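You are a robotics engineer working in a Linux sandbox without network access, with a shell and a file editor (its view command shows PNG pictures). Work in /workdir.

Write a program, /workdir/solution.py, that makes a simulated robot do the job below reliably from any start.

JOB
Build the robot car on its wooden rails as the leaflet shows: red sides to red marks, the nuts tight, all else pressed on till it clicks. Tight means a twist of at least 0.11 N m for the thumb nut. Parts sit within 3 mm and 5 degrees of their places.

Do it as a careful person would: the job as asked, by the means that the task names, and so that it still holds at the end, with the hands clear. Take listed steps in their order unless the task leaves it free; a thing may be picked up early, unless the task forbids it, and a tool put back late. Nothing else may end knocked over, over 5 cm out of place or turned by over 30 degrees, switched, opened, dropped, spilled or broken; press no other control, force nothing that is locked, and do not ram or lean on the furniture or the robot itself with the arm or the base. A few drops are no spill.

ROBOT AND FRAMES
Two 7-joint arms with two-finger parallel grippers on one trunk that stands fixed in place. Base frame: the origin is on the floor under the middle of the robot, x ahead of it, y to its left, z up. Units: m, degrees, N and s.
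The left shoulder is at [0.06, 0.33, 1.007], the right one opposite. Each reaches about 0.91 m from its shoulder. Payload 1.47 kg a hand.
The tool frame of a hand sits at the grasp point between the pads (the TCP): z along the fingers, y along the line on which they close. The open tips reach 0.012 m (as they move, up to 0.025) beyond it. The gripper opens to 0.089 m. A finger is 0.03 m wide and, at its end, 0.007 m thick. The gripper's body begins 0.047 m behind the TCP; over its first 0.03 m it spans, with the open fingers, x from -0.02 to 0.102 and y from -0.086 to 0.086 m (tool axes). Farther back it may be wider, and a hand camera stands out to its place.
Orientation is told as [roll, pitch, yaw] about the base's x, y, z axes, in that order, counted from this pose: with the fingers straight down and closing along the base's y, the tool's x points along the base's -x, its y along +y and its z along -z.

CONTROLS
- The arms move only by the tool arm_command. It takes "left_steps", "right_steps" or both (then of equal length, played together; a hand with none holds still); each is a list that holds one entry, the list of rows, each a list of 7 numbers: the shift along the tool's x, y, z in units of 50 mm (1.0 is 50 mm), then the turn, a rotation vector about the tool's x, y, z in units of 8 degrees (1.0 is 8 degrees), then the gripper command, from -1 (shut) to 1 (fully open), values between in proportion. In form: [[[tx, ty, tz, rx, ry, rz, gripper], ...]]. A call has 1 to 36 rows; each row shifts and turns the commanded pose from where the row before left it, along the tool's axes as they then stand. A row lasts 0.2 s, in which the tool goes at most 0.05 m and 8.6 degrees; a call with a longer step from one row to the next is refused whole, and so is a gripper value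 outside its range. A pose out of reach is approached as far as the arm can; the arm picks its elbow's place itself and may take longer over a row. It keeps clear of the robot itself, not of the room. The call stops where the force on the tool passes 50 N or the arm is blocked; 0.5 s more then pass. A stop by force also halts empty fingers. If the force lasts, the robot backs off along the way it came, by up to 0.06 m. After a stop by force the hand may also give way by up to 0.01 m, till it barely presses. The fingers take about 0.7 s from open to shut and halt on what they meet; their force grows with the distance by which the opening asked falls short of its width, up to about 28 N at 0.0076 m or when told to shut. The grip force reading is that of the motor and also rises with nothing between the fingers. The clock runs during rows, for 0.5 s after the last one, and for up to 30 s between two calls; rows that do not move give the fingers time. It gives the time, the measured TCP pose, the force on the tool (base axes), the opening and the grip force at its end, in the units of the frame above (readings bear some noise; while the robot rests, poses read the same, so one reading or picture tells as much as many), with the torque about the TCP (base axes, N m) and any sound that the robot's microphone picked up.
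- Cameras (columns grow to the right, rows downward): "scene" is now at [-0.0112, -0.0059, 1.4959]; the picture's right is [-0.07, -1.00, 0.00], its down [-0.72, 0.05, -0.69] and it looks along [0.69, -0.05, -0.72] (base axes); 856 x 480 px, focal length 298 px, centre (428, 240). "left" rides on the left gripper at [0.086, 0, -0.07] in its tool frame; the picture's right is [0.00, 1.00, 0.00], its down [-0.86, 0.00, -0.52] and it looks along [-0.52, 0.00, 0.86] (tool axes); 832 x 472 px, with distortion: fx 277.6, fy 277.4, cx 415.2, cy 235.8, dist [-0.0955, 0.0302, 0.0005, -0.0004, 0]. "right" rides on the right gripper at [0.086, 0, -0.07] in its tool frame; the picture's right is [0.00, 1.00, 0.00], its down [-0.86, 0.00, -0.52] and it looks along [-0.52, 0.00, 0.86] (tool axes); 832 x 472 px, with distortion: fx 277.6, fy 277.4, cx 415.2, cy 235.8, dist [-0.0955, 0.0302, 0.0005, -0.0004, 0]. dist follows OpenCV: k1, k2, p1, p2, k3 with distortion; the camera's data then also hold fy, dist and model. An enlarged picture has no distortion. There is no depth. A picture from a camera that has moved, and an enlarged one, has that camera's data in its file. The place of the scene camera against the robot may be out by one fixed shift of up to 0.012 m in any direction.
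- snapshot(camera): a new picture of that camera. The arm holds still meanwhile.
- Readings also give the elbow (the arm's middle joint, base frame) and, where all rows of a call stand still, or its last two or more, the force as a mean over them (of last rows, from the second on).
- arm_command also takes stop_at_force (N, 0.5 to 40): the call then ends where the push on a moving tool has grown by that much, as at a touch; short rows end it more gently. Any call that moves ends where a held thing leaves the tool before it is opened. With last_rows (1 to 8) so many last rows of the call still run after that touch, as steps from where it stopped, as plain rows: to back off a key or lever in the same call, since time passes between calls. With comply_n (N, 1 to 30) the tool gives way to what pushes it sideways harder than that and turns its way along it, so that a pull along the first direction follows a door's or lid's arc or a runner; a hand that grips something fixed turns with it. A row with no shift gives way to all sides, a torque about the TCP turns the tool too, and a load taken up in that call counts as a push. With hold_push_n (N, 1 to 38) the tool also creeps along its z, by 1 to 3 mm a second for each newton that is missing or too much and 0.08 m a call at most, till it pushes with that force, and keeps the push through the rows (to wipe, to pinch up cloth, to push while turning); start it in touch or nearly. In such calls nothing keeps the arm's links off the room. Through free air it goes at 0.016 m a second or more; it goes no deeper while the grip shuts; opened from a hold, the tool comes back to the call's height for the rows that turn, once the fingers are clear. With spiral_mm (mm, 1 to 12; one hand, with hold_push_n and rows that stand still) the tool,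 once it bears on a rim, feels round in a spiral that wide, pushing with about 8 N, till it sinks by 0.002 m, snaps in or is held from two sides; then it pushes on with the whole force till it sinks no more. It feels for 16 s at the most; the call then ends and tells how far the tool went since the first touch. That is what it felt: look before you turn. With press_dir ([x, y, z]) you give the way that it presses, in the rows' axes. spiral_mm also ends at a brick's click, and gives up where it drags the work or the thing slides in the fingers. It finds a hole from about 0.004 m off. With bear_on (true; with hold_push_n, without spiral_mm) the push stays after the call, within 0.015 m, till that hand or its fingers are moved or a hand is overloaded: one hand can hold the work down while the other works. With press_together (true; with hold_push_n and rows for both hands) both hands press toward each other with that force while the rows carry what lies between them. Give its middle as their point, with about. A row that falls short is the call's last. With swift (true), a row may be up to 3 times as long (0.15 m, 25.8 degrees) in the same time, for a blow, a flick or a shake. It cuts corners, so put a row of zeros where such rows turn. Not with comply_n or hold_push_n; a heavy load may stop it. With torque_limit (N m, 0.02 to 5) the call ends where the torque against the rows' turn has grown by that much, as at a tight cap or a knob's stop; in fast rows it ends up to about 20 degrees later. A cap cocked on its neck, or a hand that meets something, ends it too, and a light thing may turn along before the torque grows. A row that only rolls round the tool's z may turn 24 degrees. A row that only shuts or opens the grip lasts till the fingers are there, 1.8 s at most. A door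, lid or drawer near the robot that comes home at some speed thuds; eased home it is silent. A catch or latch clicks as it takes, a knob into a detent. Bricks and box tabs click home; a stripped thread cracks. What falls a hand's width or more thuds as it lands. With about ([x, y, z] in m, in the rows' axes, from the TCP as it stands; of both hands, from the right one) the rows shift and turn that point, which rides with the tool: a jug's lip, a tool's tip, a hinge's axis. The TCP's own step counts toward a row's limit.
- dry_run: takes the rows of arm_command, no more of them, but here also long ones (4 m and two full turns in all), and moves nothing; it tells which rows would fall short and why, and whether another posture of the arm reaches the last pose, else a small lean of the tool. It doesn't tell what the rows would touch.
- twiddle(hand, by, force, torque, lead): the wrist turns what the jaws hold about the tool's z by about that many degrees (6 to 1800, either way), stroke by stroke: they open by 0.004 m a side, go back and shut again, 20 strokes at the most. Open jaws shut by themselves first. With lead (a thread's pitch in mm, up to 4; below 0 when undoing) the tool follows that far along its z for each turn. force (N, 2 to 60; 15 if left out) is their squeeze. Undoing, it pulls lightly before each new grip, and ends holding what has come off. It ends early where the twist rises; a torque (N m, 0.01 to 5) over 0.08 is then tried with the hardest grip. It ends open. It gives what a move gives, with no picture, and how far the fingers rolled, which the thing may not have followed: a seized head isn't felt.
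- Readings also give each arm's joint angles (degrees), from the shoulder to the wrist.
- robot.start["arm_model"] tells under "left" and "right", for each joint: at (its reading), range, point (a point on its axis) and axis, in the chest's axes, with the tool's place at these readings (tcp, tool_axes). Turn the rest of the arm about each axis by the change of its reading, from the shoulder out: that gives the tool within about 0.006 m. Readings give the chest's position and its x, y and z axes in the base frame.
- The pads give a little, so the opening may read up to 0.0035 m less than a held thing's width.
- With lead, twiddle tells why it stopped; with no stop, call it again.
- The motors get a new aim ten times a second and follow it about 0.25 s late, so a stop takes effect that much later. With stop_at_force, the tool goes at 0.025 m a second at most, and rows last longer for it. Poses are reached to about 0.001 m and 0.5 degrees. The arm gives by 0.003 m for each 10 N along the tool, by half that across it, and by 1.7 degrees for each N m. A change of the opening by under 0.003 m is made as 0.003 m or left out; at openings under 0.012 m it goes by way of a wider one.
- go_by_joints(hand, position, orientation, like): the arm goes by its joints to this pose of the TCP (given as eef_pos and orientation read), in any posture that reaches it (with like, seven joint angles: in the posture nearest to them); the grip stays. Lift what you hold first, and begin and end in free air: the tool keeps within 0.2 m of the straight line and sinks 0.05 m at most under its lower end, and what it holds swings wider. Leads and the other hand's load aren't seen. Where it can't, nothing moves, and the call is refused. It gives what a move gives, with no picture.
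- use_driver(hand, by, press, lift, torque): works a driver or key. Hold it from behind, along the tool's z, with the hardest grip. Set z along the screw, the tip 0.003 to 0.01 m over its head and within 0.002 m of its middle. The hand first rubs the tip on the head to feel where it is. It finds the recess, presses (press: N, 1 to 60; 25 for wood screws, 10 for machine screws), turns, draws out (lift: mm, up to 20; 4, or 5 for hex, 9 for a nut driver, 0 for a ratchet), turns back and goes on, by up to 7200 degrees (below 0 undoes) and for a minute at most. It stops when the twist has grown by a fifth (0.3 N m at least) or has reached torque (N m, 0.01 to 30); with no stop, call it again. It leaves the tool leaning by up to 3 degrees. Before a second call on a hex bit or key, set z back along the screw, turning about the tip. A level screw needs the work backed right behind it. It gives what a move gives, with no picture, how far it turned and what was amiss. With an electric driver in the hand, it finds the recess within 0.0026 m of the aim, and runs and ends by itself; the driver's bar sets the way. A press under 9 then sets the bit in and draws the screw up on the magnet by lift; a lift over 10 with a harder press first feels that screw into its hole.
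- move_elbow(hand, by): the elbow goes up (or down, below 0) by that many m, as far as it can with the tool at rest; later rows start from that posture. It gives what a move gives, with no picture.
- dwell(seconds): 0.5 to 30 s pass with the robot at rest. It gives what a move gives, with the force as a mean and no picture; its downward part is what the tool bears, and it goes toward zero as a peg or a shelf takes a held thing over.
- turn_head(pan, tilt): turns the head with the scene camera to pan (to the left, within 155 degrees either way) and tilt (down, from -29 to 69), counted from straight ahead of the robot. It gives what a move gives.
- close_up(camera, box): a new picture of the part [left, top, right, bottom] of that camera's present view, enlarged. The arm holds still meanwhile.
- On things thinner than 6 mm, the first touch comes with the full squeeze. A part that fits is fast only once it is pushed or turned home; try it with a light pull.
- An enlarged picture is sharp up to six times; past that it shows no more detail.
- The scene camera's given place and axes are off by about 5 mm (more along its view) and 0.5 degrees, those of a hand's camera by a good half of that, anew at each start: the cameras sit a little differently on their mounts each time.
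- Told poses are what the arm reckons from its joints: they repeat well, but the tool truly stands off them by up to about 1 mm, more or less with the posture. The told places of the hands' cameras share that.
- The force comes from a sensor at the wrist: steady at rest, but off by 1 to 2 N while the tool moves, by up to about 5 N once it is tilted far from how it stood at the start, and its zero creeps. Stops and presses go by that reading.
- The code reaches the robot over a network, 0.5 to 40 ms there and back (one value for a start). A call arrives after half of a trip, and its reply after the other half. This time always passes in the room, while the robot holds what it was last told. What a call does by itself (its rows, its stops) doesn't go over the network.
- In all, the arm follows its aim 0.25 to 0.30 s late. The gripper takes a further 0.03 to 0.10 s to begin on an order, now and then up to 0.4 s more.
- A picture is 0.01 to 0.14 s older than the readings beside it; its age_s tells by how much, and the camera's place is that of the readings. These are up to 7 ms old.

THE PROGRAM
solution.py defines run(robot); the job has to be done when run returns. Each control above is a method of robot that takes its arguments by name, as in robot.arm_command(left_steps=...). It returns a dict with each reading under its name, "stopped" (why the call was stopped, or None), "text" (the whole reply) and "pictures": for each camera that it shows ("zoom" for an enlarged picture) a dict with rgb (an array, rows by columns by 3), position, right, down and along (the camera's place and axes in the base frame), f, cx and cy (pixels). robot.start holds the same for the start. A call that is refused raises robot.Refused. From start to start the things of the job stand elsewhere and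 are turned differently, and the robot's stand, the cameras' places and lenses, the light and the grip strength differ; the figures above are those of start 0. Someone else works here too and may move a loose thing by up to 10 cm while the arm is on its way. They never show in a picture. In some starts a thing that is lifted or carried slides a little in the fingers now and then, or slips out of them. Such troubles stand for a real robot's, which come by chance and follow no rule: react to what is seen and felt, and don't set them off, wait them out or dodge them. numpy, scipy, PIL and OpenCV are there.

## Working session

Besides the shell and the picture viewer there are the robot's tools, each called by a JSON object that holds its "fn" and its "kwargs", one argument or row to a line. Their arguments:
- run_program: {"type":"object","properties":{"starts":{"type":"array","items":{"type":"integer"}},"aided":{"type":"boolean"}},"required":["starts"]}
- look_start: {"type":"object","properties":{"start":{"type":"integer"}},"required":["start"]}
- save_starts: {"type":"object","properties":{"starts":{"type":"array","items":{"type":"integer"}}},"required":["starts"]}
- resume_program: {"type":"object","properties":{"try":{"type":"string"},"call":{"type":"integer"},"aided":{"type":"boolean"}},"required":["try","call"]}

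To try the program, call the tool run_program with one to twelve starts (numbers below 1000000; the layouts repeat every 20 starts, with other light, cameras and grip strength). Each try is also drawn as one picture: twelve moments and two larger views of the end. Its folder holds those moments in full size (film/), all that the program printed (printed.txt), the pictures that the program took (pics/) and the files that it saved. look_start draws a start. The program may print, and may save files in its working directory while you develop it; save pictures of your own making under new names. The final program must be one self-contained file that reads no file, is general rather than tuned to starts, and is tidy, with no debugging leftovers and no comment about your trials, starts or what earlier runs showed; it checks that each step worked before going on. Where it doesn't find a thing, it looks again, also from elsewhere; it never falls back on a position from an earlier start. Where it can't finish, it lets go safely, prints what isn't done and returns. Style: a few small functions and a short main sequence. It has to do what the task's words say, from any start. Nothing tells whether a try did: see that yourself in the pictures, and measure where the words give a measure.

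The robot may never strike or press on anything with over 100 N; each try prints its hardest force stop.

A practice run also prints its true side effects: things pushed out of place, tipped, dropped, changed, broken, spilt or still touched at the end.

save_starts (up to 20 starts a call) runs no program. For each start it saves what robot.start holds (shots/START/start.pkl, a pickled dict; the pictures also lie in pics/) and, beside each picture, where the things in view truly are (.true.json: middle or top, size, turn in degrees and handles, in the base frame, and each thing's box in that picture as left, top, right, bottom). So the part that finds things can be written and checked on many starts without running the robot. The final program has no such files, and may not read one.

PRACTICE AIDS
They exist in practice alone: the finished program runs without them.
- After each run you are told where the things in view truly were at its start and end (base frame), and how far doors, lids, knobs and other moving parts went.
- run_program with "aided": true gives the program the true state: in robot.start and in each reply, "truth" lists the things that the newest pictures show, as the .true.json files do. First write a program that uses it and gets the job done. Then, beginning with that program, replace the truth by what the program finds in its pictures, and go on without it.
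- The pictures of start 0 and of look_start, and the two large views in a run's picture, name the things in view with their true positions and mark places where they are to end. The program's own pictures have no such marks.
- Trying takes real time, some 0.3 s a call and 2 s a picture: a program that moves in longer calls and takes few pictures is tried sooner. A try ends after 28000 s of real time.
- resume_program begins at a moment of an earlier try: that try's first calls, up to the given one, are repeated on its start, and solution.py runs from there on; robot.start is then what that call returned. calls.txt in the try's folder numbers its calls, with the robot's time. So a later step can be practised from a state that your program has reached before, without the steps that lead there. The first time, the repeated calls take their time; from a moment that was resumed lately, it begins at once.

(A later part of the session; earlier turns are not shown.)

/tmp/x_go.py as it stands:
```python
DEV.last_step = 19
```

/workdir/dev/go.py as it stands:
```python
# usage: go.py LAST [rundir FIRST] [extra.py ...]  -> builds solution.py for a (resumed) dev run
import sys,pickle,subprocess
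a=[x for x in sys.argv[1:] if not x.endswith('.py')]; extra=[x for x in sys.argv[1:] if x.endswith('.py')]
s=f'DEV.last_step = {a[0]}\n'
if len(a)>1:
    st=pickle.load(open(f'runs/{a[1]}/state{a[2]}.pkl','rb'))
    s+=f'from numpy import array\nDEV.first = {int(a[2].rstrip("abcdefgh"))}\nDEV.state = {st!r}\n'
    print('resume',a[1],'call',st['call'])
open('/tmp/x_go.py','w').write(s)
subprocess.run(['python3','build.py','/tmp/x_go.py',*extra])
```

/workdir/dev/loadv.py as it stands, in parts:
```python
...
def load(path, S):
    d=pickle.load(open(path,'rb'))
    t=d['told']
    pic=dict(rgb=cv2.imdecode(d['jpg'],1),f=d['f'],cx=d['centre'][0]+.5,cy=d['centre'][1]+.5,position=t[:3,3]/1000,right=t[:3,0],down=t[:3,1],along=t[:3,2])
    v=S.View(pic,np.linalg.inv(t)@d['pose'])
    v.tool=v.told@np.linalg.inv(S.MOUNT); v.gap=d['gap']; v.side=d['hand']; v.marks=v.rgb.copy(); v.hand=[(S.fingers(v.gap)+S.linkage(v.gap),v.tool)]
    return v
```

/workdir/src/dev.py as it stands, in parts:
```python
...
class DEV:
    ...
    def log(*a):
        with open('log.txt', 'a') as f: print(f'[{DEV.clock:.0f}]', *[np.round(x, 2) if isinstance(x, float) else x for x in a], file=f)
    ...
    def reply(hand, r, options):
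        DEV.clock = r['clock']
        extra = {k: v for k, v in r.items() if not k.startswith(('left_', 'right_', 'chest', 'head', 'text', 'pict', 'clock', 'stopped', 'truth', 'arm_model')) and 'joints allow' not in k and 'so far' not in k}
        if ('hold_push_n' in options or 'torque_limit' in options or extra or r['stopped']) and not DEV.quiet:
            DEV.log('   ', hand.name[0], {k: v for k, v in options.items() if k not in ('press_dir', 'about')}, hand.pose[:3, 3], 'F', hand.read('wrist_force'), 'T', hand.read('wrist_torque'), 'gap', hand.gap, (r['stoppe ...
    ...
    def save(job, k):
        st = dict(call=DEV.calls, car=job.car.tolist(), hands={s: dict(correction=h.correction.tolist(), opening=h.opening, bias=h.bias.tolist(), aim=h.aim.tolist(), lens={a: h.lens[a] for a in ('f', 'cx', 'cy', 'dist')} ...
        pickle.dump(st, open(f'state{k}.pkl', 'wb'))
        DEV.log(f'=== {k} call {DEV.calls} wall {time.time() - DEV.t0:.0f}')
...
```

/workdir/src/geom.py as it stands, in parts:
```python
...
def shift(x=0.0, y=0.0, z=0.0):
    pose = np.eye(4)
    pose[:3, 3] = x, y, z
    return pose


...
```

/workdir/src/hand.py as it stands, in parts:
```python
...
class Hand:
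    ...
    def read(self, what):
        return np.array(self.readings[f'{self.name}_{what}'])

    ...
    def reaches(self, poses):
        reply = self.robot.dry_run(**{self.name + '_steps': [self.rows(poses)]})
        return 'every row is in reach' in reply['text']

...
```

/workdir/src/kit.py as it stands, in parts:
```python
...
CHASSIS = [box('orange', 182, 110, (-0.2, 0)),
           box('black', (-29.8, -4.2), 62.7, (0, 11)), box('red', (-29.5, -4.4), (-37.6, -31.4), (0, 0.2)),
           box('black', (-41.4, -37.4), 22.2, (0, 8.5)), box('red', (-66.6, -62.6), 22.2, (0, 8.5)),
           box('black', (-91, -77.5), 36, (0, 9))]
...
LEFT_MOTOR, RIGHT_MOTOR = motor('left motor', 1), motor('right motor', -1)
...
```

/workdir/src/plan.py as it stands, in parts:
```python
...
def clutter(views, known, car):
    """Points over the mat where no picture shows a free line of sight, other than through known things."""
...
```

```bash
cd /workdir; cat src/job.py
```

```text
# ---------------------------------------------------------------- the job

CLEAR = 97  # this high over the mat, one passes over everything but the antenna on the car
CIRCLE = np.array([(np.cos(a), np.sin(a)) for a in np.arange(10) * np.pi / 4] + [(0, 0)] * 2)
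VIEWPOINTS = (0, 0), (40, -80), (-30, 60)
TIGHT = 0.125  # N m
DECK_SEAT = shift(17, 0, 36)
STEPS = ([(LEFT_MOTOR, shift(49.6, 35, 0)), (RIGHT_MOTOR, shift(49.6, -35, 0))]
         + [(STRAP, shift(39.1, 35 * s, 1)) for s in SIDES]
         + [(PACK, shift(-17, 0, 2)), (DRIVER, shift(-52, 0, 3.3)), (LIGHTS, shift(-84.2, 0, 2))]
         + [(SPACER, shift(x, y, 0)) for x, y in STUDS] + [(DECK, DECK_SEAT)]
         + [(NUT, shift(x, y, 39)) for x, y in STUDS]
         + [(RECEIVER, DECK_SEAT @ shift(-12, 0, 5)), (ANTENNA, DECK_SEAT @ shift(48, 0, 14))]
         + [(LEFT_WHEEL, shift(57.1, 68.5, 11.2)), (RIGHT_WHEEL, shift(57.1, -68.5, 11.2))])


class Job:
    def __init__(self, robot):
        readings = dict(robot.start)
        self.hands = [Hand(robot, name, readings) for name in ('left', 'right')]
        self.car = None
        self.frame = list(CHASSIS)  # the solids by which the car is measured
        self.built = []  # the other solids on it
        self.middles = [np.zeros(3)]  # of the parts on it
        self.shell = shell(self.frame)
        self.views = []  # the latest pictures of the mat

    @property
    def mat(self):
        return self.car[2, 3] - RAILS

    @property
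    def whole(self):
        return self.frame + self.built, self.car

    def add(self, kind, seat):
        (self.frame if kind is DECK else self.built).extend(solid.moved(seat) for solid in kind.body)
        self.middles.append(place(seat, kind.centre))
        self.shell = shell(self.frame + self.built)

    # ---- getting about

    def safe_height(self, hand, poses):
        """A height at which the hand and its load clear everything at these poses."""
        poses = np.array([at_height(pose, 0) for pose in poses])
        low = hand_lowest(poses, hand.gap).min()
        height = self.mat + CLEAR - (min(low, hand.part.lowest(poses @ hand.held).min()) if hand.part else low)
        tall = place(self.car, self.shell[self.shell[:, 2] > CLEAR - RAILS - 3])
        while any((hand_gaps(lifted(pose, height), max(hand.gap, hand.opening), tall) < 6).any() for pose in poses):
            height += 8
        return height

    def travel(self, hand, pose, **options):
        """Go to a pose by way of a safe height."""
        height = self.safe_height(hand, [hand.aim, *hand.way([pose], 25, 15)])
        hand.go(*[at_height(end, max(height, end[2, 3])) for end in (hand.aim, pose)], pose, **options)

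    def park(self, hand, aside=(0, 0)):
        """Go to the lookout over this hand's side of the mat."""
        x, y, z = self.car[:3, 3] if self.car is not None else (700, 0, 790)
        pose = shift(x - 135 + aside[0], np.clip(y + (230 + aside[1]) * hand.side, -370, 370), z + 255) @ leaning(22)
        if np.linalg.norm(twist(inv(pose) @ hand.aim)) > 10:
            (self.travel(hand, pose, settle=1) if self.car is not None else hand.go(pose, settle=1))

    def survey(self, aside=(0, 0)):
        for hand in self.hands:
            self.park(hand, aside)
        self.views = [hand.look(hand.aim[:3, 3] + [115, -70 * hand.side, -290], 185) for hand in self.hands]

    def get_ready(self):
        for hand in self.hands:
            hand.go(shift(470, -100 + 260 * hand.side, 1050) @ leaning(0, 180))
        for hand in self.hands:
            hand.turn_round()
            self.park(hand)
            hand.calibrate()
            hand.grip(OPEN)
        self.find_car()
        hand = self.hands[1]
        self.travel(hand, self.car @ shift(-50, 0, 110) @ leaning(25), settle=2)
        view = hand.look(self.car[:3, 3], 100)
        car, found = self.fit_car(view, self.car, [2, 2, 3, 0.05, 0.05, 0.5])
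        DEV.log('car', view.n, twist(car), found)  # dev
        self.car = level(car) if found > 0.55 else self.car

    # ---- finding things

    def fit_car(self, view, car, slack, others=(), axes=np.eye(4)):
        return fit(view, self.frame, level(car), slack, [*view.hand, (self.built, car), *others], car @ axes)

    def find_car(self):
        shape, first = Shape(self.frame + self.built), self.car is None
        for aside in VIEWPOINTS:
            self.survey(aside)
            rays = np.vstack([np.empty((0, 2, 3))] + [rays for view in self.views for rays in patches(view, 'orange', 200)])
            if len(rays):
                floors = (650, 900) if first else [shape.lowest(self.car)] * 2
                turns = chance_turns(3000, [np.eye(4)])
                score, car = shape.hunt(self.views, rays, turns[angle(turns, turn()) < 60], floors, [20, 20, 20, 0, 0, 8])
                car, found = max((self.fit_car(view, car, [2, 2, 2 if first else 0.3, 0.05, 0.05, 1])
                                  for view in self.views), key=lambda pair: pair[1])
                DEV.log('car', self.views[0].n, score, twist(car), found)  # dev
                if score > 0.25 and found > 0.55:
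                    self.car = level(car)
                    return
        raise Trouble('the car is not to be seen')

    def is_built(self, kind, pose):
        middle = place(inv(self.car) @ pose, kind.centre)
        return np.linalg.norm(np.array(self.middles) - middle, axis=1).min() < 5

    def candidates(self, kind, expected, fallen):
        """Likely poses of such a part, each with the eye that saw it, from ever new viewpoints."""
        least = max(40, np.prod(np.sort(kind.size)[:2]) / 6)
        for aside in VIEWPOINTS:
            self.survey(aside)
            for anyhow in {fallen, True}:
                hits = []
                for view in self.views[:2]:
                    for rays in patches(view, kind.colour, least):
                        score, pose, _ = guess([view], kind, rays, self.mat, anyhow)
                        score -= angle(pose @ kind.alike, expected).min() / 1500
                        score -= np.linalg.norm((pose - expected)[:2] @ [*kind.centre, 1]) / (400 if fallen else 1500)
                        if not self.is_built(kind, pose):
                            hits.append((score, pose, view.pose[:3, 3]))
                hits.sort(key=lambda hit: -hit[0])
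                DEV.log('find', kind.name, self.views[0].n, *[f'{s:.2f}{place(p, kind.centre).round()}' for s, p, _ in hits[:4]])  # dev
                yield from (hit[1:] for hit in hits[:4 if anyhow else 2])

    def inspect(self, kind, pose, eye):
        """Measure a part in two pictures from over it; gives what guess gives."""
        middle, views = place(pose, kind.centre), []
        hand = self.hands[int(middle[1] < self.car[1, 3])]
        self.park(self.hands[hand is self.hands[0]])
        hand.opening = OPEN
        for back, aside in (70, 40), (30, -40):
            stands = [shift(middle[0] - back - 3 * more, np.clip(middle[1] + aside * hand.side, -400, 400), 0)
                      @ leaning(26 + more) for more in (0, 8, 16, 24)]
            stands = np.array([lifted(stand, self.safe_height(hand, [stand]) + 15) for stand in stands])
            self.travel(hand, stands[np.argmax(strain(hand, lifted(stands, -70), OPEN, 0) < np.inf)], settle=2)
            views.append(hand.look(middle, kind.size.max() / 2 + 30))
        self.views = self.views[:2] + views
        rays = np.array([(eye, middle + miss) for miss in DICE.normal(0, 4, (200, 3))])
        score, pose, shape = guess(views, kind, rays, self.mat, True, 3)
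        DEV.log(' inspect', views[0].n, DEV.guess, place(pose, kind.centre), DEV.lie(pose)); [DEV.drawn(v, shape, pose) for v in views]  # dev
        return score, pose, shape

    def find(self, kind, expected, fallen):
        """The pose of a loose part of this kind, and the shape that it has with its stand."""
        for pose, eye in self.candidates(kind, expected, fallen):
            score, pose, shape = self.inspect(kind, pose, eye)
            if score > 0.58 and not self.is_built(kind, pose):
                return pose, shape
        raise Trouble(f'no {kind.name} is to be seen')

    # ---- handling

    def pick(self, hand, kind, shape, pose, grasp, width):
        across = (pose @ grasp)[:3, 1]
        up = unit(UP - across * across[2])
        self.park(self.hands[hand is self.hands[0]])
        hand.opening = min(width + GAPE, OPEN)
        self.travel(hand, shift(*30 * up) @ pose @ grasp, stride=30, settle=2)
        middle = place(pose, kind.centre)
        view = hand.look(middle, kind.size.max() / 2 + 14)
        pose, found = fit(view, shape.solids, pose, [1.2, 1.2, 0.5, 0.1, 0.1, 1], [*view.hand, self.whole], shift(*middle))
        DEV.log('  look', view.n, place(pose, kind.centre) - middle, found)  # dev
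        if found < 0.45:
            raise Trouble(f'the {kind.name} has moved')
        goal = pose @ grasp
        hand.move(shift(*25 * up) @ goal, goal, stride=5, settle=1, stop_at_force=6)
        if np.linalg.norm((hand.aim - goal)[:3, 3]) > 3:
            raise Trouble(f'something is in the way to the {kind.name}')
        hand.grip(max(0, width - 12))
        DEV.log('  gripped', hand.gap, width, hand.read('grip_force'), hand.read('wrist_force'), (hand.pose - goal)[:3, 3])  # dev
        if abs(hand.gap - width) > 3.5:
            raise Trouble(f'the {kind.name} is not in the fingers')
        hand.part, hand.held = kind, inv(hand.aim) @ pose
        hand.go(lifted(hand.aim, 16), stride=5, stop_at_force=12)

    def put_down(self, hand, pose):
        """Lower the held part to this pose, or till it touches, and leave it there."""
        self.travel(hand, lifted(pose, 14) @ inv(hand.held), stride=25, settle=2)
        self.sight_part(hand, hand.look(place(hand.aim @ hand.held, hand.part.centre), hand.part.size.max() / 2 + 14))
        goal = pose @ inv(hand.held)
        hand.move(lifted(goal, 8), lifted(goal, -2), stride=2, settle=1, stop_at_force=2.5)
        DEV.log('  down', (hand.pose - goal)[:3, 3], hand.read('wrist_force'))  # dev
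        self.let_go(hand, UP)

    def sight_part(self, hand, view, slack=2):
        """Measure how the part sits in the fingers."""
        kind, pads = hand.part, view.tool @ shift(z=tip_reach(hand.gap) - 5)
        if not hand.holding:
            raise Trouble(f'the {kind.name} is gone from the fingers')
        fits = []
        while len(fits) < 2 and not (fits and fits[0][1] > 0.85):
            fits.append(fit(view, kind.solids, view.tool @ hand.held, np.array([0.7, 0.25, 0.7, 0.3, 1.5, 0.4]) * slack,
                            [*view.hand, self.whole], pads))
            slack = 6
        pose, found = fits[-1] if fits[-1][1] > fits[0][1] + 0.1 else fits[0]
        DEV.log('  slid', view.n, twist(inv(pads) @ pose @ inv(view.tool @ hand.held) @ pads), [round(float(f[1]), 2) for f in fits])  # dev
        if found > 0.5:
            hand.held = inv(view.tool) @ pose
        return found > 0.5

    def sight(self, hand, seat, slack):
        """Measure the held part and the car in one picture; tells whether both were seen."""
        kind = hand.part
        ends = place(hand.aim @ hand.held, kind.centre), place(self.car @ seat, kind.centre)
        view = hand.look(np.mean(ends, axis=0), max(30, kind.size[0] / 2) + 10 + np.linalg.norm(kind.peek) / 2)
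        seen = self.sight_part(hand, view, slack)
        pose = view.tool @ hand.held
        car, found = self.fit_car(view, self.car, [slack, slack, 0.7, 0.1, 0.1, 0.3], [(kind.solids, pose)], seat)
        DEV.log('  sight', view.n, 'car', twist(car), found, 'off', twist(inv(car @ seat) @ pose))  # dev
        if found > 0.55:
            self.car = car
        return seen and found > 0.55

    def goal(self, hand, seat, short=0.0, aside=(0, 0)):
        """The hand's pose that holds the part so far short of its seat."""
        back = hand.part.back
        return self.car @ seat @ shift(*back * short + aside @ np.eye(3)[abs(back) < 0.5]) @ inv(hand.held)

    def short(self, hand, seat):
        """How far the held part stands from its seat."""
        DEV.log('  short', twist(inv(self.car @ seat) @ hand.pose @ hand.held)[:3])  # dev
        return twist(inv(self.car @ seat) @ hand.pose @ hand.held)[:3] @ hand.part.back

    def line_up(self, hand, seat):
        """Bring the held part just before its first touch with the car."""
        kind = hand.part
        near = self.goal(hand, seat, kind.depth + 3, kind.peek)
        rise = max(self.safe_height(hand, [near]) - near[2, 3], 8)
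        if DEV.carry: DEV.carry(self, hand, lifted(near, rise), near)  # dev
        self.travel(hand, lifted(near, rise), stride=25, settle=2)
        seen = self.sight(hand, seat, 2)
        if seen:
            near = self.goal(hand, seat, kind.depth + 3)
            hand.go(lifted(near, rise), near, stride=10, settle=2)
        if not seen or not (self.sight(hand, seat, 1) or any(kind.peek)):
            raise Trouble(f'the {kind.name} and its place are not both to be seen')

    def enter(self, hand, seat):
        """Start the part in its place. Where it lands on the rim, circle under a light push."""
        kind, way = hand.part, -self.car[:3, :3] @ hand.part.back
        for _ in range(3):
            hand.go(self.goal(hand, seat, kind.depth + 2), stride=3)
            hand.move(self.goal(hand, seat, kind.depth - 4), stride=0.8, settle=1, stop_at_force=2.5)
            for radius in 0.6, 1.2, 1.8, 2.4, None:
                short = self.short(hand, seat)
                if short < kind.depth - 2.2:
                    return
                if radius:
                    hand.press(way, 8 if kind.clicks else 3.5, [self.goal(hand, seat, short, radius * aside) for aside in CIRCLE])
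            hand.go(shift(*-3 * way) @ hand.aim, settle=2)
            self.sight(hand, seat, 1)
        raise Trouble(f'the {kind.name} does not go in')

    def press_home(self, hand, seat):
        kind = hand.part
        if kind.back[2] == 0:
            self.hold_down(self.hands[hand is self.hands[0]])
        for force in 14, 22, 30, 36, None:
            if hand.clicks:
                self.short(hand, seat)  # dev
                return
            if force:
                hand.press(-self.car[:3, :3] @ kind.back, force)
        raise Trouble(f'the {kind.name} does not click')

    def lower(self, hand, seat):
        for _ in range(3):
            left = self.short(hand, seat)
            if left > 3:
                hand.move(lifted(hand.aim, 2 - left), stride=4, stop_at_force=6)
        hand.move(lifted(hand.aim, -3.5), stride=1, stop_at_force=4)

    def stroke(self, hand, arc, calls):
        """Swing back with open fingers, grip the nut and turn it along the arc; gives the twist after each call."""
        hand.grip(NUT.width + 8)
        hand.play(hand.way(arc[::-4], swing=17) + [arc[0]] * 2, swift=True)
        hand.aim = hand.pose
        hand.play([arc[0]] * 2, [hand.opening, 0])
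        hand.opening = 0
        if abs(hand.gap - NUT.width) > 2.5:
            raise Trouble('the thumb nut is not between the fingers')
        twists = []
        for rows in calls:
            hand.play(rows)
            twists.append(hand.read('wrist_torque')[2])
        DEV.log('  stroke', np.array(twists), hand.read('wrist_force'), hand.gap, (hand.pose - hand.aim)[:3, 3])  # dev
        return twists

    def screw(self, hand, seat):
        """Run a nut down in strokes about its stud, then measure in short steps how tight it is."""
        stud = self.car @ seat @ shift(z=1.2)
        ahead = np.degrees(np.arctan2(*(stud[:3, 3] - hand.shoulder)[1::-1])) - heading(stud)
        hand.part = None
        for half, grasp in itertools.product(range(64, 15, -8), NUT.grasps[:2]):
            arc = [stud @ turn(z=ahead - yaw) @ grasp for yaw in range(-half, half + 1, 4)]
            if hand.reaches(arc[::4]):
                break
        arc, twists = arc[2:-2], []
        DEV.log('  screw', ahead, half, DEV.tool(arc[len(arc) // 2]))  # dev
        hand.grip(NUT.width + 8)
        hand.go(arc[len(arc) // 2])
        while len(twists) * 4 * len(arc) < 12 * 360:
            twists += self.stroke(hand, arc, [arc[2::2]])
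            if twists[-1] - np.median(twists) > 0.05:
                steps = self.stroke(hand, arc, [arc[2:-10:2]] + [[pose] * 2 for pose in arc[-10:]])
                if np.sort(steps)[-3:].mean() - np.median(twists) > TIGHT:
                    self.stroke(hand, arc, [arc[2::2]])
                    return
        raise Trouble('the thumb nut does not get tight')

    def hold_down(self, hand):
        """Bear on the deck with the finger tips, so that a push from the side doesn't shift the car."""
        pose = self.car @ shift(5, 36 * hand.side, 39) @ sideways(hand.side) @ shift(z=-tip_reach(0))
        hand.grip(0)
        self.travel(hand, lifted(pose, 12))
        hand.move(lifted(pose, -2), stride=2, stop_at_force=4)
        hand.press(-UP, 15, bear_on=True)

    def let_go(self, hand, back):
        """Ease the push, open, and draw back the way that the part came."""
        hand.part = None
        hand.move(shift(*back * np.clip(hand.read('wrist_force') @ back / 5, 0, 4)) @ hand.aim)
        hand.grip(hand.gap + 7)
        clear = shift(*15 * back) @ hand.aim
        hand.move(clear, lifted(clear, 35), stride=12, settle=2)

    def check(self, hand, kind, seat):
        """Look whether the part sits in its place."""
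        view = hand.look(place(self.car @ seat, kind.centre), max(45, kind.size[0] / 2 + 10))
        car, seen = self.fit_car(view, self.car, [1, 1, 0.7, 0.1, 0.1, 0.3], [(kind.solids, self.car @ seat)], seat)
        car = car if seen > 0.55 else self.car
        pose, found = fit(view, kind.solids, car @ seat, [0.7, 0.7, 1.5, 1, 1, 1], [*view.hand, (self.whole[0], car)])
        off = twist(inv(car @ seat) @ pose)
        DEV.log('  check', view.n, off, found, 'car', twist(car), seen)  # dev
        if found < 0.55 or np.linalg.norm(off[:3]) > 3 or np.linalg.norm(off[3:]) > 4:
            raise Trouble(f'the {kind.name} does not sit in its place')

    def fit_on(self, hand, seat):
        kind = hand.part
        self.line_up(hand, seat)
        hand.clicks = 0
        self.enter(hand, seat)
        (self.press_home if kind.clicks else self.lower)(hand, seat)
        if kind is NUT and not DEV.skip_screw:
            self.screw(hand, seat)
        self.let_go(hand, self.car[:3, :3] @ kind.back)
        if not kind.clicks:
            self.check(hand, kind, seat)

    def clear_up(self, hand, pose):
        """After a mishap: put back what the hand still holds and lift it off. Gives where the part may be."""
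        if hand.part and not hand.holding:
            pose, hand.part = hand.pose @ hand.held, None
        elif hand.part:
            try:
                hand.go(shift(*(hand.aim @ hand.held)[:3, :3] @ hand.part.back * 15) @ hand.aim, stride=5)
                self.put_down(hand, pose)
            except Trouble:
                pose = hand.pose @ hand.held
        if hand.part or hand.holding:
            self.let_go(hand, UP)
        return pose

    def do(self, kind, seat):
        """Fetch a part and fit it, however it lies and whatever befalls it on the way."""
        expected, fallen, failed = self.car @ shift(y=150 * np.sign(seat[1, 3])) @ seat, False, []
        for _ in range(16):
            hand = None
            try:
                pose, shape = self.find(kind, expected, fallen)
                points = clutter(self.views, [self.whole, (shape.solids, pose)], self.car)
                planner = Planner(kind, pose, self.car @ seat, self.mat, place(self.car, self.shell), points, failed)
                hand, pose, grasp, width, goal = planner.best(self.hands)
                failed.append(pose @ grasp)
                self.pick(hand, kind, shape, pose, grasp, width)
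                failed.pop()
                if goal is planner.seat:
                    self.fit_on(hand, seat)
                    return self.add(kind, seat)
                self.put_down(hand, goal)
                expected, fallen = goal, True
            except Trouble as trouble:
                DEV.log('TROUBLE', kind.name, trouble)  # dev
                if hand is None and len(failed) > 20:
                    raise
                if hand:
                    fallen |= hand.part is not None
                    expected = self.clear_up(hand, pose)
                else:
                    failed += [np.eye(4)] * 7
                self.find_car()
        raise Trouble('too many attempts')


def run(robot):
    job = Job(robot)
    job.get_ready()
    for kind, seat in STEPS:
        job.do(kind, seat)
```

```bash
cd /workdir; echo 'DEV.skip_screw = True' > /tmp/x_skip.py; cp /tmp/x_skip.py dev/x_skip.py; python3 dev/go.py 6 dev/x_skip.py; cat dev/t_plan.py; cat dev/x_drop.py; cat dev/steps.py; cat dev/vp.py; cat dev/loadv.py
```

```text
import sys; sys.path.insert(0,'/workdir/dev')
from t_hunt import *
class H:
    def __init__(s,side): s.side=side; s.name='left' if side>0 else 'right'; s.shoulder=np.array([60,330*side,1007])
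    def reaches(s,p): return True
    def way(s,*a): return []
hands=[H(1),H(-1)]
DEV.log=staticmethod(lambda *a: print('   ',*[np.round(x,2) if isinstance(x,float) else x for x in a]))
if __name__=='__main__':
  for f in sorted(glob.glob('/workdir/runs/025*/drop*.pkl')):
    r=pickle.load(open(f,'rb')); d=f.rsplit('/',1)[0]; kind,seat=STEPS[r['k']]
    name=d.split('start')[1]+':'+str(r['k'])
    if len(r['close'])<2 or r['k']>15 or (sys.argv[1:] and name not in sys.argv[1:]): continue
    views=[load(f'{d}/v{n:03d}.pkl',S) for n in r['after']+r['close']]; car=level(r['car']); mat=car[2,3]-33; t=time.time()
    rays=np.array([(views[0].pose[:3,3],r['centre']+m) for m in DICE.normal(0,4,(200,3))])
    sc,pose,shape=guess(views[2:],kind,rays,mat,True,3)
    solids=CHASSIS+[s.moved(st) for k,st in STEPS[:r['first']] for s in k.body]; t1=time.time()
    pts=clutter(views,[(solids,car),(shape.solids,pose)],car)
    print(name,kind.name,DEV.guess,DEV.lie(pose),place(pose,kind.centre).round(),len(pts))
    try: Planner(kind,pose,car@seat,mat,place(car,shell(solids)),pts,[]).best(hands)
    except Trouble as e: print('   ',e)
    print(f'    t {t1-t:.1f} {time.time()-t1:.1f}')
DEV.skip_screw = True
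def hook(job):
    import random, os, json
    robot = job.hands[1].robot
    seed = int(abs(robot.start['left_eef_pos'][0] * 1e4) + 1e3 * robot.start['pictures']['left']['f']) % 100000
    rnd = random.Random(seed)
    first = rnd.choice([0, 0, 1, 2, 2, 3, 4, 4, 5, 6, 7, 9, 11, 12, 15, 16, 16, 17])
    DEV.log('seed', seed, 'first', first)
    for k, (kind, seat) in enumerate(STEPS[:first]):
        DEV.save(job, k); job.do(kind, seat)
    todo = [first] + rnd.sample(range(first + 1, 20), min(5, 19 - first))
    for k in todo:
        kind, seat = STEPS[k]
        DEV.save(job, k)
        try:
            before = [job.survey(h).n for h in job.hands.values()]
            hand, pose = job.find(kind, np.sign(seat[1, 3]))
            held = job.pick(hand, kind, pose)
        except Trouble as t:
            DEV.log('TROUBLE', t); continue
        near = job.goal(kind, held, seat, kind.depth + 3)
        height = max(job.mat + CLEAR + 25, near[2, 3] + 8)
        way = hand.way([at_height(hand.aim, height), at_height(near, height), near], stride=20)
        cut = rnd.randrange(max(1, len(way) - 6), len(way)) if k == first else rnd.randrange(1, len(way))
        way = way[:cut + 3]
        hand.play(way, [hand.opening] * cut + [min(kind.width + 25, OPEN)] * 3)
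        hand.opening = OPEN if kind.width > 50 else kind.width + 25
        drop = hand.pose[:3, 3]
        hand.go(lifted(hand.aim, 60), settle=8)
        after = [job.survey(h).n for h in job.hands.values()]
        r = robot.snapshot(camera='scene'); truth = r['truth'] + robot.snapshot(camera=hand.name)['truth']
        truth = {t['name'] + str(np.round(t['centre'], 3)): t for t in truth}
        old = getattr(DEV, 'truth', None) or robot.start['truth']
        rec = dict(k=k, first=first, kind=kind.name, before=before, after=after, drop=drop, car=job.car, truth=list(truth.values()), cut=cut, picked=pose, hand=hand.name)
        DEV.truth = list(truth.values())
        word = {'left motor': 'gear motor', 'right motor': 'gear motor', 'left wheel': 'wheel', 'right wheel': 'wheel', 'strap': 'strap'}.get(kind.name, kind.name)
        same = [t for t in truth.values() if word in t['name']]
        seen = getattr(DEV, 'seen', [])
        same.sort(key=lambda t: np.linalg.norm(1000 * np.array(t['centre'][:2]) - drop[:2]) + 1000 * any(np.linalg.norm(np.array(t['centre']) - o['centre']) < .004 for o in old if word in o['name']) + 500 * any(np.linalg.norm(1000 * np.array(t['centre']) - place(job.car @ s, kk.centre)) < 16 for kk, s in STEPS[:first] if kk.name.split()[-1] == kind.name.split()[-1]))
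        c = 1000 * np.array(same[0]['centre']) if same else drop - [0, 0, 100]
        rec['centre'] = c
        DEV.log('DROP', k, kind.name, 'cut', cut, len(way), 'from', drop, 'to', c, same and {a: same[0].get(a) for a in ('yaw', 'tilt')})
        rec['zoom'] = [h.look(c, kind.size.max() / 2 + (25 if same else 55)).n for h in job.hands.values()]
        rec['close'] = []
        h = job.hands[1 if c[1] > job.car[1, 3] else -1]
        for dy in (-45, 45):
            try:
                job.travel(h, shift(c[0] - 50, c[1] + dy, job.mat + 150) @ leaning(28), settle=2)
                rec['close'].append(h.look(c, kind.size.max() / 2 + (25 if same else 55)).n)
            except Trouble as t: DEV.log('TROUBLE', t)
        job.park(h)
        pickle.dump(rec, open(f'drop{k}.pkl', 'wb'))
DEV.hook = hook
# usage: steps.py RUNPREFIX STEP pattern [width] : lines of that step matching the pattern, for every start
import sys,glob,re
pre,step,pat=sys.argv[1:4]; w=int(sys.argv[4]) if len(sys.argv)>4 else 150
for d in sorted(glob.glob(f'/workdir/runs/{pre}*'),key=lambda d:int(d.split('start')[1])):
    k=None; out=[]
    for l in open(d+'/log.txt'):
        m=re.search(r'=== (\d+)',l)
        if m: k=m.group(1)
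        elif (step=='*' or k in step.split(',')) and re.search(pat,l): out.append(f'{k}:'+re.sub(r'\s+',' ',l)[:w])
    if out: print('##',d.split('/')[-1]); print('\n'.join(out))
# usage: vp.py out cols scale run n n n ...   (pkl views -> montage)
import sys,pickle,cv2,numpy as np
from PIL import Image
out,cols,sc=sys.argv[1],int(sys.argv[2]),float(sys.argv[3]); ims=[]; run=None
for a in sys.argv[4:]:
    if not a.rstrip('m').isdigit(): run=a; continue
    if a.endswith('m'): ims.append(Image.open(f'/workdir/runs/{run}/v{int(a[:-1]):03d}.jpg').convert('RGB'))
    else: ims.append(Image.fromarray(cv2.imdecode(pickle.load(open(f'/workdir/runs/{run}/v{int(a):03d}.pkl','rb'))['jpg'],1)))
w,h=int(max(i.width for i in ims)*sc),int(max(i.height for i in ims)*sc)
W=Image.new('RGB',(w*cols,h*((len(ims)+cols-1)//cols)))
for k,i in enumerate(ims): W.paste(i.resize((int(i.width*sc),int(i.height*sc)),Image.LANCZOS),((k%cols)*w,(k//cols)*h))
W.save(out)
import pickle, cv2, numpy as np, sys
sys.path.insert(0,'/workdir')
def load(path, S):
    d=pickle.load(open(path,'rb'))
    t=d['told']
    pic=dict(rgb=cv2.imdecode(d['jpg'],1),f=d['f'],cx=d['centre'][0]+.5,cy=d['centre'][1]+.5,position=t[:3,3]/1000,right=t[:3,0],down=t[:3,1],along=t[:3,2])
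    v=S.View(pic,np.linalg.inv(t)@d['pose'])
    v.tool=v.told@np.linalg.inv(S.MOUNT); v.gap=d['gap']; v.side=d['hand']; v.marks=v.rgb.copy(); v.hand=[(S.fingers(v.gap)+S.linkage(v.gap),v.tool)]
    return v
```

{"fn": "run_program", "kwargs": {
  "starts": [4,5]
}}

```text
start 4: the program ran to its end; ended at 86 s after 63 calls; force stops 0; side effects: none; picture: runs/027_start4/film.png
truly, at the start (base frame, m): gear motor middle [0.607, 0.085, 0.762], turned 177.0 degrees; gear motor middle [0.606, -0.195, 0.762], turned 3.0 degrees; long spacer middle [0.712, 0.08, 0.769], turned -90.0 degrees; long spacer middle [0.712, -0.19, 0.769], turned -90.0 degrees; long spacer middle [0.712, 0.13, 0.769], turned -90.0 degrees; long spacer middle [0.712, -0.24, 0.769], turned -90.0 degrees; upper deck middle [0.774, 0.235, 0.77], turned -90.0 degrees; motor strap middle [0.587, 0.15, 0.763], turned -90.0 degrees; motor strap middle [0.587, -0.26, 0.763], turned -90.0 degrees; green power pack middle [0.652, -0.27, 0.765], turned -90.0 degrees; motor driver unit middle [0.652, 0.16, 0.764], turned -90.0 degrees; headlight bar middle [0.586, -0.355, 0.764], turned -90.0 degrees; thumb nut middle [0.747, -0.32, 0.757], turned -90.0 degrees; thumb nut middle [0.747, -0.37, 0.757], turned -90.0 degrees; thumb nut middle [0.697, -0.32, 0.757], turned -90.0 degrees; thumb nut middle [0.697, -0.37, 0.757], turned -90.0 degrees
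truly, at the end (base frame, m): gear motor middle [0.607, 0.085, 0.762], turned 177.0 degrees; gear motor middle [0.606, -0.195, 0.762], turned 3.0 degrees; long spacer middle [0.712, 0.08, 0.769], turned -90.0 degrees; long spacer middle [0.712, -0.19, 0.769], turned -90.0 degrees; long spacer middle [0.712, 0.13, 0.769], turned -90.0 degrees; long spacer middle [0.712, -0.24, 0.769], turned -90.0 degrees; upper deck middle [0.774, 0.235, 0.77], turned -90.0 degrees; motor strap middle [0.587, 0.15, 0.763], turned -90.0 degrees; motor strap middle [0.587, -0.26, 0.763], turned -90.0 degrees; green power pack middle [0.652, -0.27, 0.765], turned -90.0 degrees; motor driver unit middle [0.652, 0.16, 0.764], turned -90.0 degrees; headlight bar middle [0.586, -0.355, 0.764], turned -90.0 degrees; thumb nut middle [0.747, -0.32, 0.757], turned -90.0 degrees; thumb nut middle [0.747, -0.37, 0.757], turned -90.0 degrees; thumb nut middle [0.697, -0.32, 0.757], turned -90.0 degrees; thumb nut middle [0.697, -0.37, 0.757], turned -90.0 degrees
FAILED 0 left motor there is no way to take the left motor

start 5: the program ran to its end; ended at 84 s after 63 calls; force stops 0; side effects: none; picture: runs/027_start5/film.png
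truly, at the start (base frame, m): gear motor middle [0.607, 0.085, 0.762], turned 177.0 degrees; gear motor middle [0.606, -0.195, 0.762], turned 3.0 degrees; long spacer middle [0.712, 0.08, 0.769], turned -90.0 degrees; long spacer middle [0.712, -0.19, 0.769], turned -90.0 degrees; long spacer middle [0.712, 0.13, 0.769], turned -90.0 degrees; long spacer middle [0.712, -0.24, 0.769], turned -90.0 degrees; upper deck middle [0.774, 0.235, 0.77], turned -90.0 degrees; motor strap middle [0.587, 0.15, 0.763], turned -90.0 degrees; motor strap middle [0.587, -0.26, 0.763], turned -90.0 degrees; green power pack middle [0.652, -0.27, 0.765], turned -90.0 degrees; motor driver unit middle [0.652, 0.16, 0.764], turned -90.0 degrees; headlight bar middle [0.586, -0.355, 0.764], turned -90.0 degrees; thumb nut middle [0.747, -0.32, 0.757], turned -90.0 degrees; thumb nut middle [0.747, -0.37, 0.757], turned -90.0 degrees; thumb nut middle [0.697, -0.32, 0.757], turned -90.0 degrees; thumb nut middle [0.697, -0.37, 0.757], turned -90.0 degrees
truly, at the end (base frame, m): gear motor middle [0.607, 0.085, 0.762], turned 177.0 degrees; gear motor middle [0.606, -0.195, 0.762], turned 3.0 degrees; long spacer middle [0.712, 0.08, 0.769], turned -90.0 degrees; long spacer middle [0.712, -0.19, 0.769], turned -90.0 degrees; long spacer middle [0.712, 0.13, 0.769], turned -90.0 degrees; long spacer middle [0.712, -0.24, 0.769], turned -90.0 degrees; upper deck middle [0.774, 0.235, 0.77], turned -90.0 degrees; motor strap middle [0.587, 0.15, 0.763], turned -90.0 degrees; motor strap middle [0.587, -0.26, 0.763], turned -90.0 degrees; green power pack middle [0.652, -0.27, 0.765], turned -90.0 degrees; motor driver unit middle [0.652, 0.16, 0.764], turned -90.0 degrees; headlight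 bar middle [0.586, -0.355, 0.764], turned -90.0 degrees; thumb nut middle [0.747, -0.32, 0.757], turned -90.0 degrees; thumb nut middle [0.747, -0.37, 0.757], turned -90.0 degrees; thumb nut middle [0.697, -0.32, 0.757], turned -90.0 degrees; thumb nut middle [0.697, -0.37, 0.757], turned -90.0 degrees
FAILED 0 left motor there is no way to take the left motor
```

```bash
cd /workdir; head -40 runs/027_start4/log.txt | cut -c1-220; tail -5 runs/027_start4/calls.txt | cut -c1-400
```

```text
[10] calibrate left [ 0.97 -0.49  2.09 -0.01 -0.05 -0.12] 0.97
[11] calibrate left [ 1.04 -0.57  1.59 -0.01 -0.08 -0.11] 0.92
[20] calibrate right [-0.96 -2.47 -3.2  -0.01 -0.14  0.01] 0.98
[22] calibrate right [-0.77 -2.56 -3.72 -0.01 -0.22  0.04] 0.98
[24] car 5 0.6 [717.15 -57.16 784.25   0.05  -0.02   0.06] 0.98
[29] car 7 [717.4  -56.34 783.76  -0.02  -0.06   0.01] 0.89
[29] === 0 call 20 wall 26
[34] find left motor 8 0.82[607.  83. 762.] 0.76[607.  83. 762.] 0.43[ 607. -186.  762.] 0.42[ 606. -188.  762.]
[40]  inspect 10 [0.91, 0.86, 0.48] [606.36  83.08 761.96] up +z tilt 0 x@-0
[40]   plan right 0.79 w 19.0 at (606,78,790 lean 25 yaw -0 roll 0) to seat (753,-21,823 lean 25 yaw 0 roll 0) 6
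[40]   plan right 0.94 w 19.0 at (602,78,790 lean 33 yaw -0 roll 0) to seat (749,-21,823 lean 33 yaw 0 roll 0) 6
[40] TROUBLE left motor there is no way to take the left motor
[46] car 12 0.57 [717.44 -57.15 783.84   0.08  -0.01   0.06] 0.97
[46] find left motor 14 0.82[607.  83. 762.] 0.76[607.  83. 762.] 0.44[ 607. -186.  762.] 0.42[ 606. -188.  762.]
[54]  inspect 16 [1.01, 0.96, 0.62] [606.36  83.4  762.04] up +z tilt 0 x@-0
[54]   plan right 0.75 w 19.0 at (606,78,790 lean 25 yaw -0 roll 0) to seat (753,-22,823 lean 25 yaw 0 roll 0) 6
[54]   plan right 0.88 w 19.0 at (602,78,790 lean 33 yaw -0 roll 0) to seat (749,-22,823 lean 33 yaw 0 roll 0) 6
[54] TROUBLE left motor there is no way to take the left motor
[60] car 18 0.59 [717.47 -57.22 783.94   0.08  -0.     0.07] 0.97
[60] find left motor 20 0.85[607.  83. 762.] 0.78[607.  83. 762.] 0.44[ 607. -186.  762.] 0.42[ 606. -188.  762.]
[68]  inspect 22 [0.99, 0.94, 0.48] [606.3   83.44 762.14] up +z tilt 0 x@-0
[68]   plan right 0.66 w 19.0 at (606,78,790 lean 25 yaw -0 roll 0) to seat (753,-22,823 lean 25 yaw 0 roll 0) 6
[68]   plan right 0.82 w 19.0 at (602,78,790 lean 33 yaw -0 roll 0) to seat (749,-22,823 lean 33 yaw 0 roll 0) 6
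[68] TROUBLE left motor there is no way to take the left motor
[74] car 24 0.55 [717.48 -57.21 783.91   0.08  -0.01   0.08] 0.97
[74] find left motor 26 0.81[607.  83. 762.] 0.78[607.  83. 762.] 0.44[ 606. -188.  762.] 0.43[ 607. -186.  762.]
[82]  inspect 28 [1.01, 0.95, 0.79] [606.48  83.34 762.11] up +z tilt 0 x@-0
[82]   plan right 0.61 w 19.0 at (606,78,790 lean 25 yaw -0 roll 0) to seat (753,-22,823 lean 25 yaw 0 roll 0) 6
[82]   plan right 0.77 w 19.0 at (602,78,790 lean 33 yaw -0 roll 0) to seat (749,-22,823 lean 33 yaw 0 roll 0) 6
[82] TROUBLE left motor there is no way to take the left motor
[82] FAILED 0 left motor there is no way to take the left motor
59 80.4 s close_up
60 82.4 s arm_command
61 82.5 s close_up
62 85.6 s dry_run
63 85.7 s dry_run
```

```bash
cd /workdir; python3 - <<'E'
import re
s=open('src/hand.py').read()
s=s.replace("""        return 'every row is in reach' in reply['text']""","""        if 'every row is in reach' not in reply['text']: DEV.log('   dry', reply['text'][:300])  # dev
        return 'every row is in reach' in reply['text']""")
open('src/hand.py','w').write(s)
E
python3 dev/go.py 0 027_start4 0 dev/x_skip.py
```

```text
resume 027_start4 call 20
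```

{"fn": "resume_program", "kwargs": {
  "try": "027_start4",
  "call": 20
}}

```text
start 4: the program ran to its end; ended at 84 s after 43 calls; force stops 0; side effects: none; picture: runs/028_start4/film.png
truly, at the start (base frame, m): gear motor middle [0.607, 0.085, 0.762], turned 177.0 degrees; gear motor middle [0.606, -0.195, 0.762], turned 3.0 degrees; long spacer middle [0.712, 0.08, 0.769], turned -90.0 degrees; long spacer middle [0.712, -0.19, 0.769], turned -90.0 degrees; long spacer middle [0.712, 0.13, 0.769], turned -90.0 degrees; long spacer middle [0.712, -0.24, 0.769], turned -90.0 degrees; upper deck middle [0.774, 0.235, 0.77], turned -90.0 degrees; motor strap middle [0.587, 0.15, 0.763], turned -90.0 degrees; motor strap middle [0.587, -0.26, 0.763], turned -90.0 degrees; green power pack middle [0.652, -0.27, 0.765], turned -90.0 degrees; motor driver unit middle [0.652, 0.16, 0.764], turned -90.0 degrees; headlight bar middle [0.586, -0.355, 0.764], turned -90.0 degrees; thumb nut middle [0.747, -0.32, 0.757], turned -90.0 degrees; thumb nut middle [0.747, -0.37, 0.757], turned -90.0 degrees; thumb nut middle [0.697, -0.32, 0.757], turned -90.0 degrees; thumb nut middle [0.697, -0.37, 0.757], turned -90.0 degrees
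truly, at the end (base frame, m): gear motor middle [0.607, 0.085, 0.762], turned 177.0 degrees; gear motor middle [0.606, -0.195, 0.762], turned 3.0 degrees; long spacer middle [0.712, 0.08, 0.769], turned -90.0 degrees; long spacer middle [0.712, -0.19, 0.769], turned -90.0 degrees; long spacer middle [0.712, 0.13, 0.769], turned -90.0 degrees; long spacer middle [0.712, -0.24, 0.769], turned -90.0 degrees; upper deck middle [0.774, 0.235, 0.77], turned -90.0 degrees; motor strap middle [0.587, 0.15, 0.763], turned -90.0 degrees; motor strap middle [0.587, -0.26, 0.763], turned -90.0 degrees; green power pack middle [0.652, -0.27, 0.765], turned -90.0 degrees; motor driver unit middle [0.652, 0.16, 0.764], turned -90.0 degrees; headlight bar middle [0.586, -0.355, 0.764], turned -90.0 degrees; thumb nut middle [0.747, -0.32, 0.757], turned -90.0 degrees; thumb nut middle [0.747, -0.37, 0.757], turned -90.0 degrees; thumb nut middle [0.697, -0.32, 0.757], turned -90.0 degrees; thumb nut middle [0.697, -0.37, 0.757], turned -90.0 degrees
FAILED 0 left motor there is no way to take the left motor
```

```bash
cd /workdir; grep -A2 dry runs/028_start4/log.txt | head -8 | cut -c1-400
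```

```text
[40]    dry right hand would fall short: row 3, 4, 5, 6 (row 3: the arm would meet the other arm; short by 0.126 m and 1.0 degrees; another posture of the arm reaches the last pose)
[40]   plan right 0.98 w 19.0 at (602,78,790 lean 33 yaw -0 roll 0) to seat (749,-21,823 lean 33 yaw 0 roll 0) 6
[40]    dry right hand would fall short: row 2, 3, 4, 5, 6, 7 (row 2: the arm would meet the other arm; short by 0.004 m and 0.0 degrees; another posture of the arm reaches the last pose)
[40] TROUBLE left motor there is no way to take the left motor
[46] car 5 0.54 [717.66 -57.06 784.11   0.08  -0.02   0.06] 0.97
--
[55]    dry right hand would fall short: row 3, 4, 5, 6 (row 3: the arm would meet the other arm; short by 0.125 m and 1.0 degrees; another posture of the arm reaches the last pose)
[55]   plan right 0.77 w 19.0 at (602,78,791 lean 33 yaw -0 roll 0) to seat (750,-22,824 lean 33 yaw 0 roll 0) 6
```

```bash
cd /workdir; cat dev/t_hunt.py | head -30; cat > dev/t_clutter.py <<'E'
import sys; sys.path.insert(0,'/workdir/dev')
from t_hunt import *
def plot(pts,car,name,extra=None):
    im=np.full((480,1000,3),255,np.uint8)
    for p in pts[np.argsort(pts[:,2])]:
        h=(p[2]-car[2,3]+33)/65
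        cv2.circle(im,(int(500-p[1]),int(950-p[0])),2,(int(255*min(h,1)),int(200*(1-min(h,1))),0),-1)
    return im
if __name__=='__main__':
    d='/workdir/runs/027_start4'
    views=[load(f'{d}/v{n:03d}.pkl',S) for n in (8,9,10,11)]
    car=shift(717.4,-56.3,783.8); t=time.time()
    pts=clutter(views,[(CHASSIS,car),(LEFT_MOTOR.solids,shift(606.4+13,83,751))],car); print(len(pts),time.time()-t)
    im=plot(pts,car,'')
    top=np.hstack([cv2.resize(v.rgb,(500,284)) for v in views[:2]]); mid=np.hstack([cv2.resize(v.rgb,(500,284)) for v in views[2:]])
    Image.fromarray(np.vstack([top,mid,im])).save('/tmp/c.png')
E
python3 dev/t_clutter.py
```

```text
import sys,glob,pickle,time,subprocess,importlib.util,numpy as np,cv2
sys.path.insert(0,'/workdir/dev'); sys.path.insert(0,'/workdir')
from loadv import load
import solution as S
from solution import *
from PIL import Image,ImageDraw
def draw(v,shape,pose,text):
    im=v.rgb.copy(); eye=v.pose[:3,3]
    p=outlines(eye,1.0*np.linalg.norm(shape.size)/60,shape.solids,pose)[0]
    for u,w in v.pixels(p): cv2.circle(im,(int(u),int(w)),2,(255,0,255),-1)
    im=Image.fromarray(im).crop((150,0,682,472)).resize((266,236),Image.LANCZOS); ImageDraw.Draw(im).text((3,3),text,fill=(255,255,255)); return im
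def mont(ims,out='/tmp/m.png',cols=7):
    W=Image.new('RGB',(266*cols,236*((len(ims)+cols-1)//cols)))
    for k,i in enumerate(ims): W.paste(i,((k%cols)*266,(k//cols)*236))
    W.save(out)
if __name__=='__main__':
  shapes={}; ims=[]
  for f in sorted(glob.glob('/workdir/runs/025*/drop*.pkl')):
    r=pickle.load(open(f,'rb')); d=f.rsplit('/',1)[0]; kind=STEPS[r['k']][0]
    if len(r['close'])<2 or r['k']>15 or (sys.argv[1:] and not any(a in kind.name for a in sys.argv[1:])): continue
    views=[load(f'{d}/v{n:03d}.pkl',S) for n in r['close']]
    sh=shapes.setdefault(kind.name,Shape(kind.solids)); t=time.time()
    N=3000; poses=np.tile(np.eye(4),(N,1,1)); poses[:,:3,:3]=Rotation.random(N).as_matrix()
    poses[:,:3,3]=r['centre']+np.random.normal(0,3,3)+np.random.normal(0,4,(N,3))-poses[:,:3,:3]@sh.centre
    sc,p=sh.hunt(views,poses,[5,5,5,20,20,20])
    sh.likeness(views[0],p[None],.74)
    name=d.split('start')[1]+':'+str(r['k'])+' '+kind.name
    tilt=np.degrees(np.arccos(p[2,2]))
    print(f'{name:22s} {sc:.2f} col {DEV.parts[0][0]:.2f} edge {DEV.parts[1][0]:.2f}',place(p,sh.centre)-r['centre'],f'tilt {tilt:.0f} low {sh.lowest(p)-r["car"][2,3]+33:.1f} t {time.time()-t:.1f}')
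    ims.append(draw(views[0],sh,p,f'{name} {sc:.2f} {tilt:.0f}'))
14373 0.48123598098754883
```

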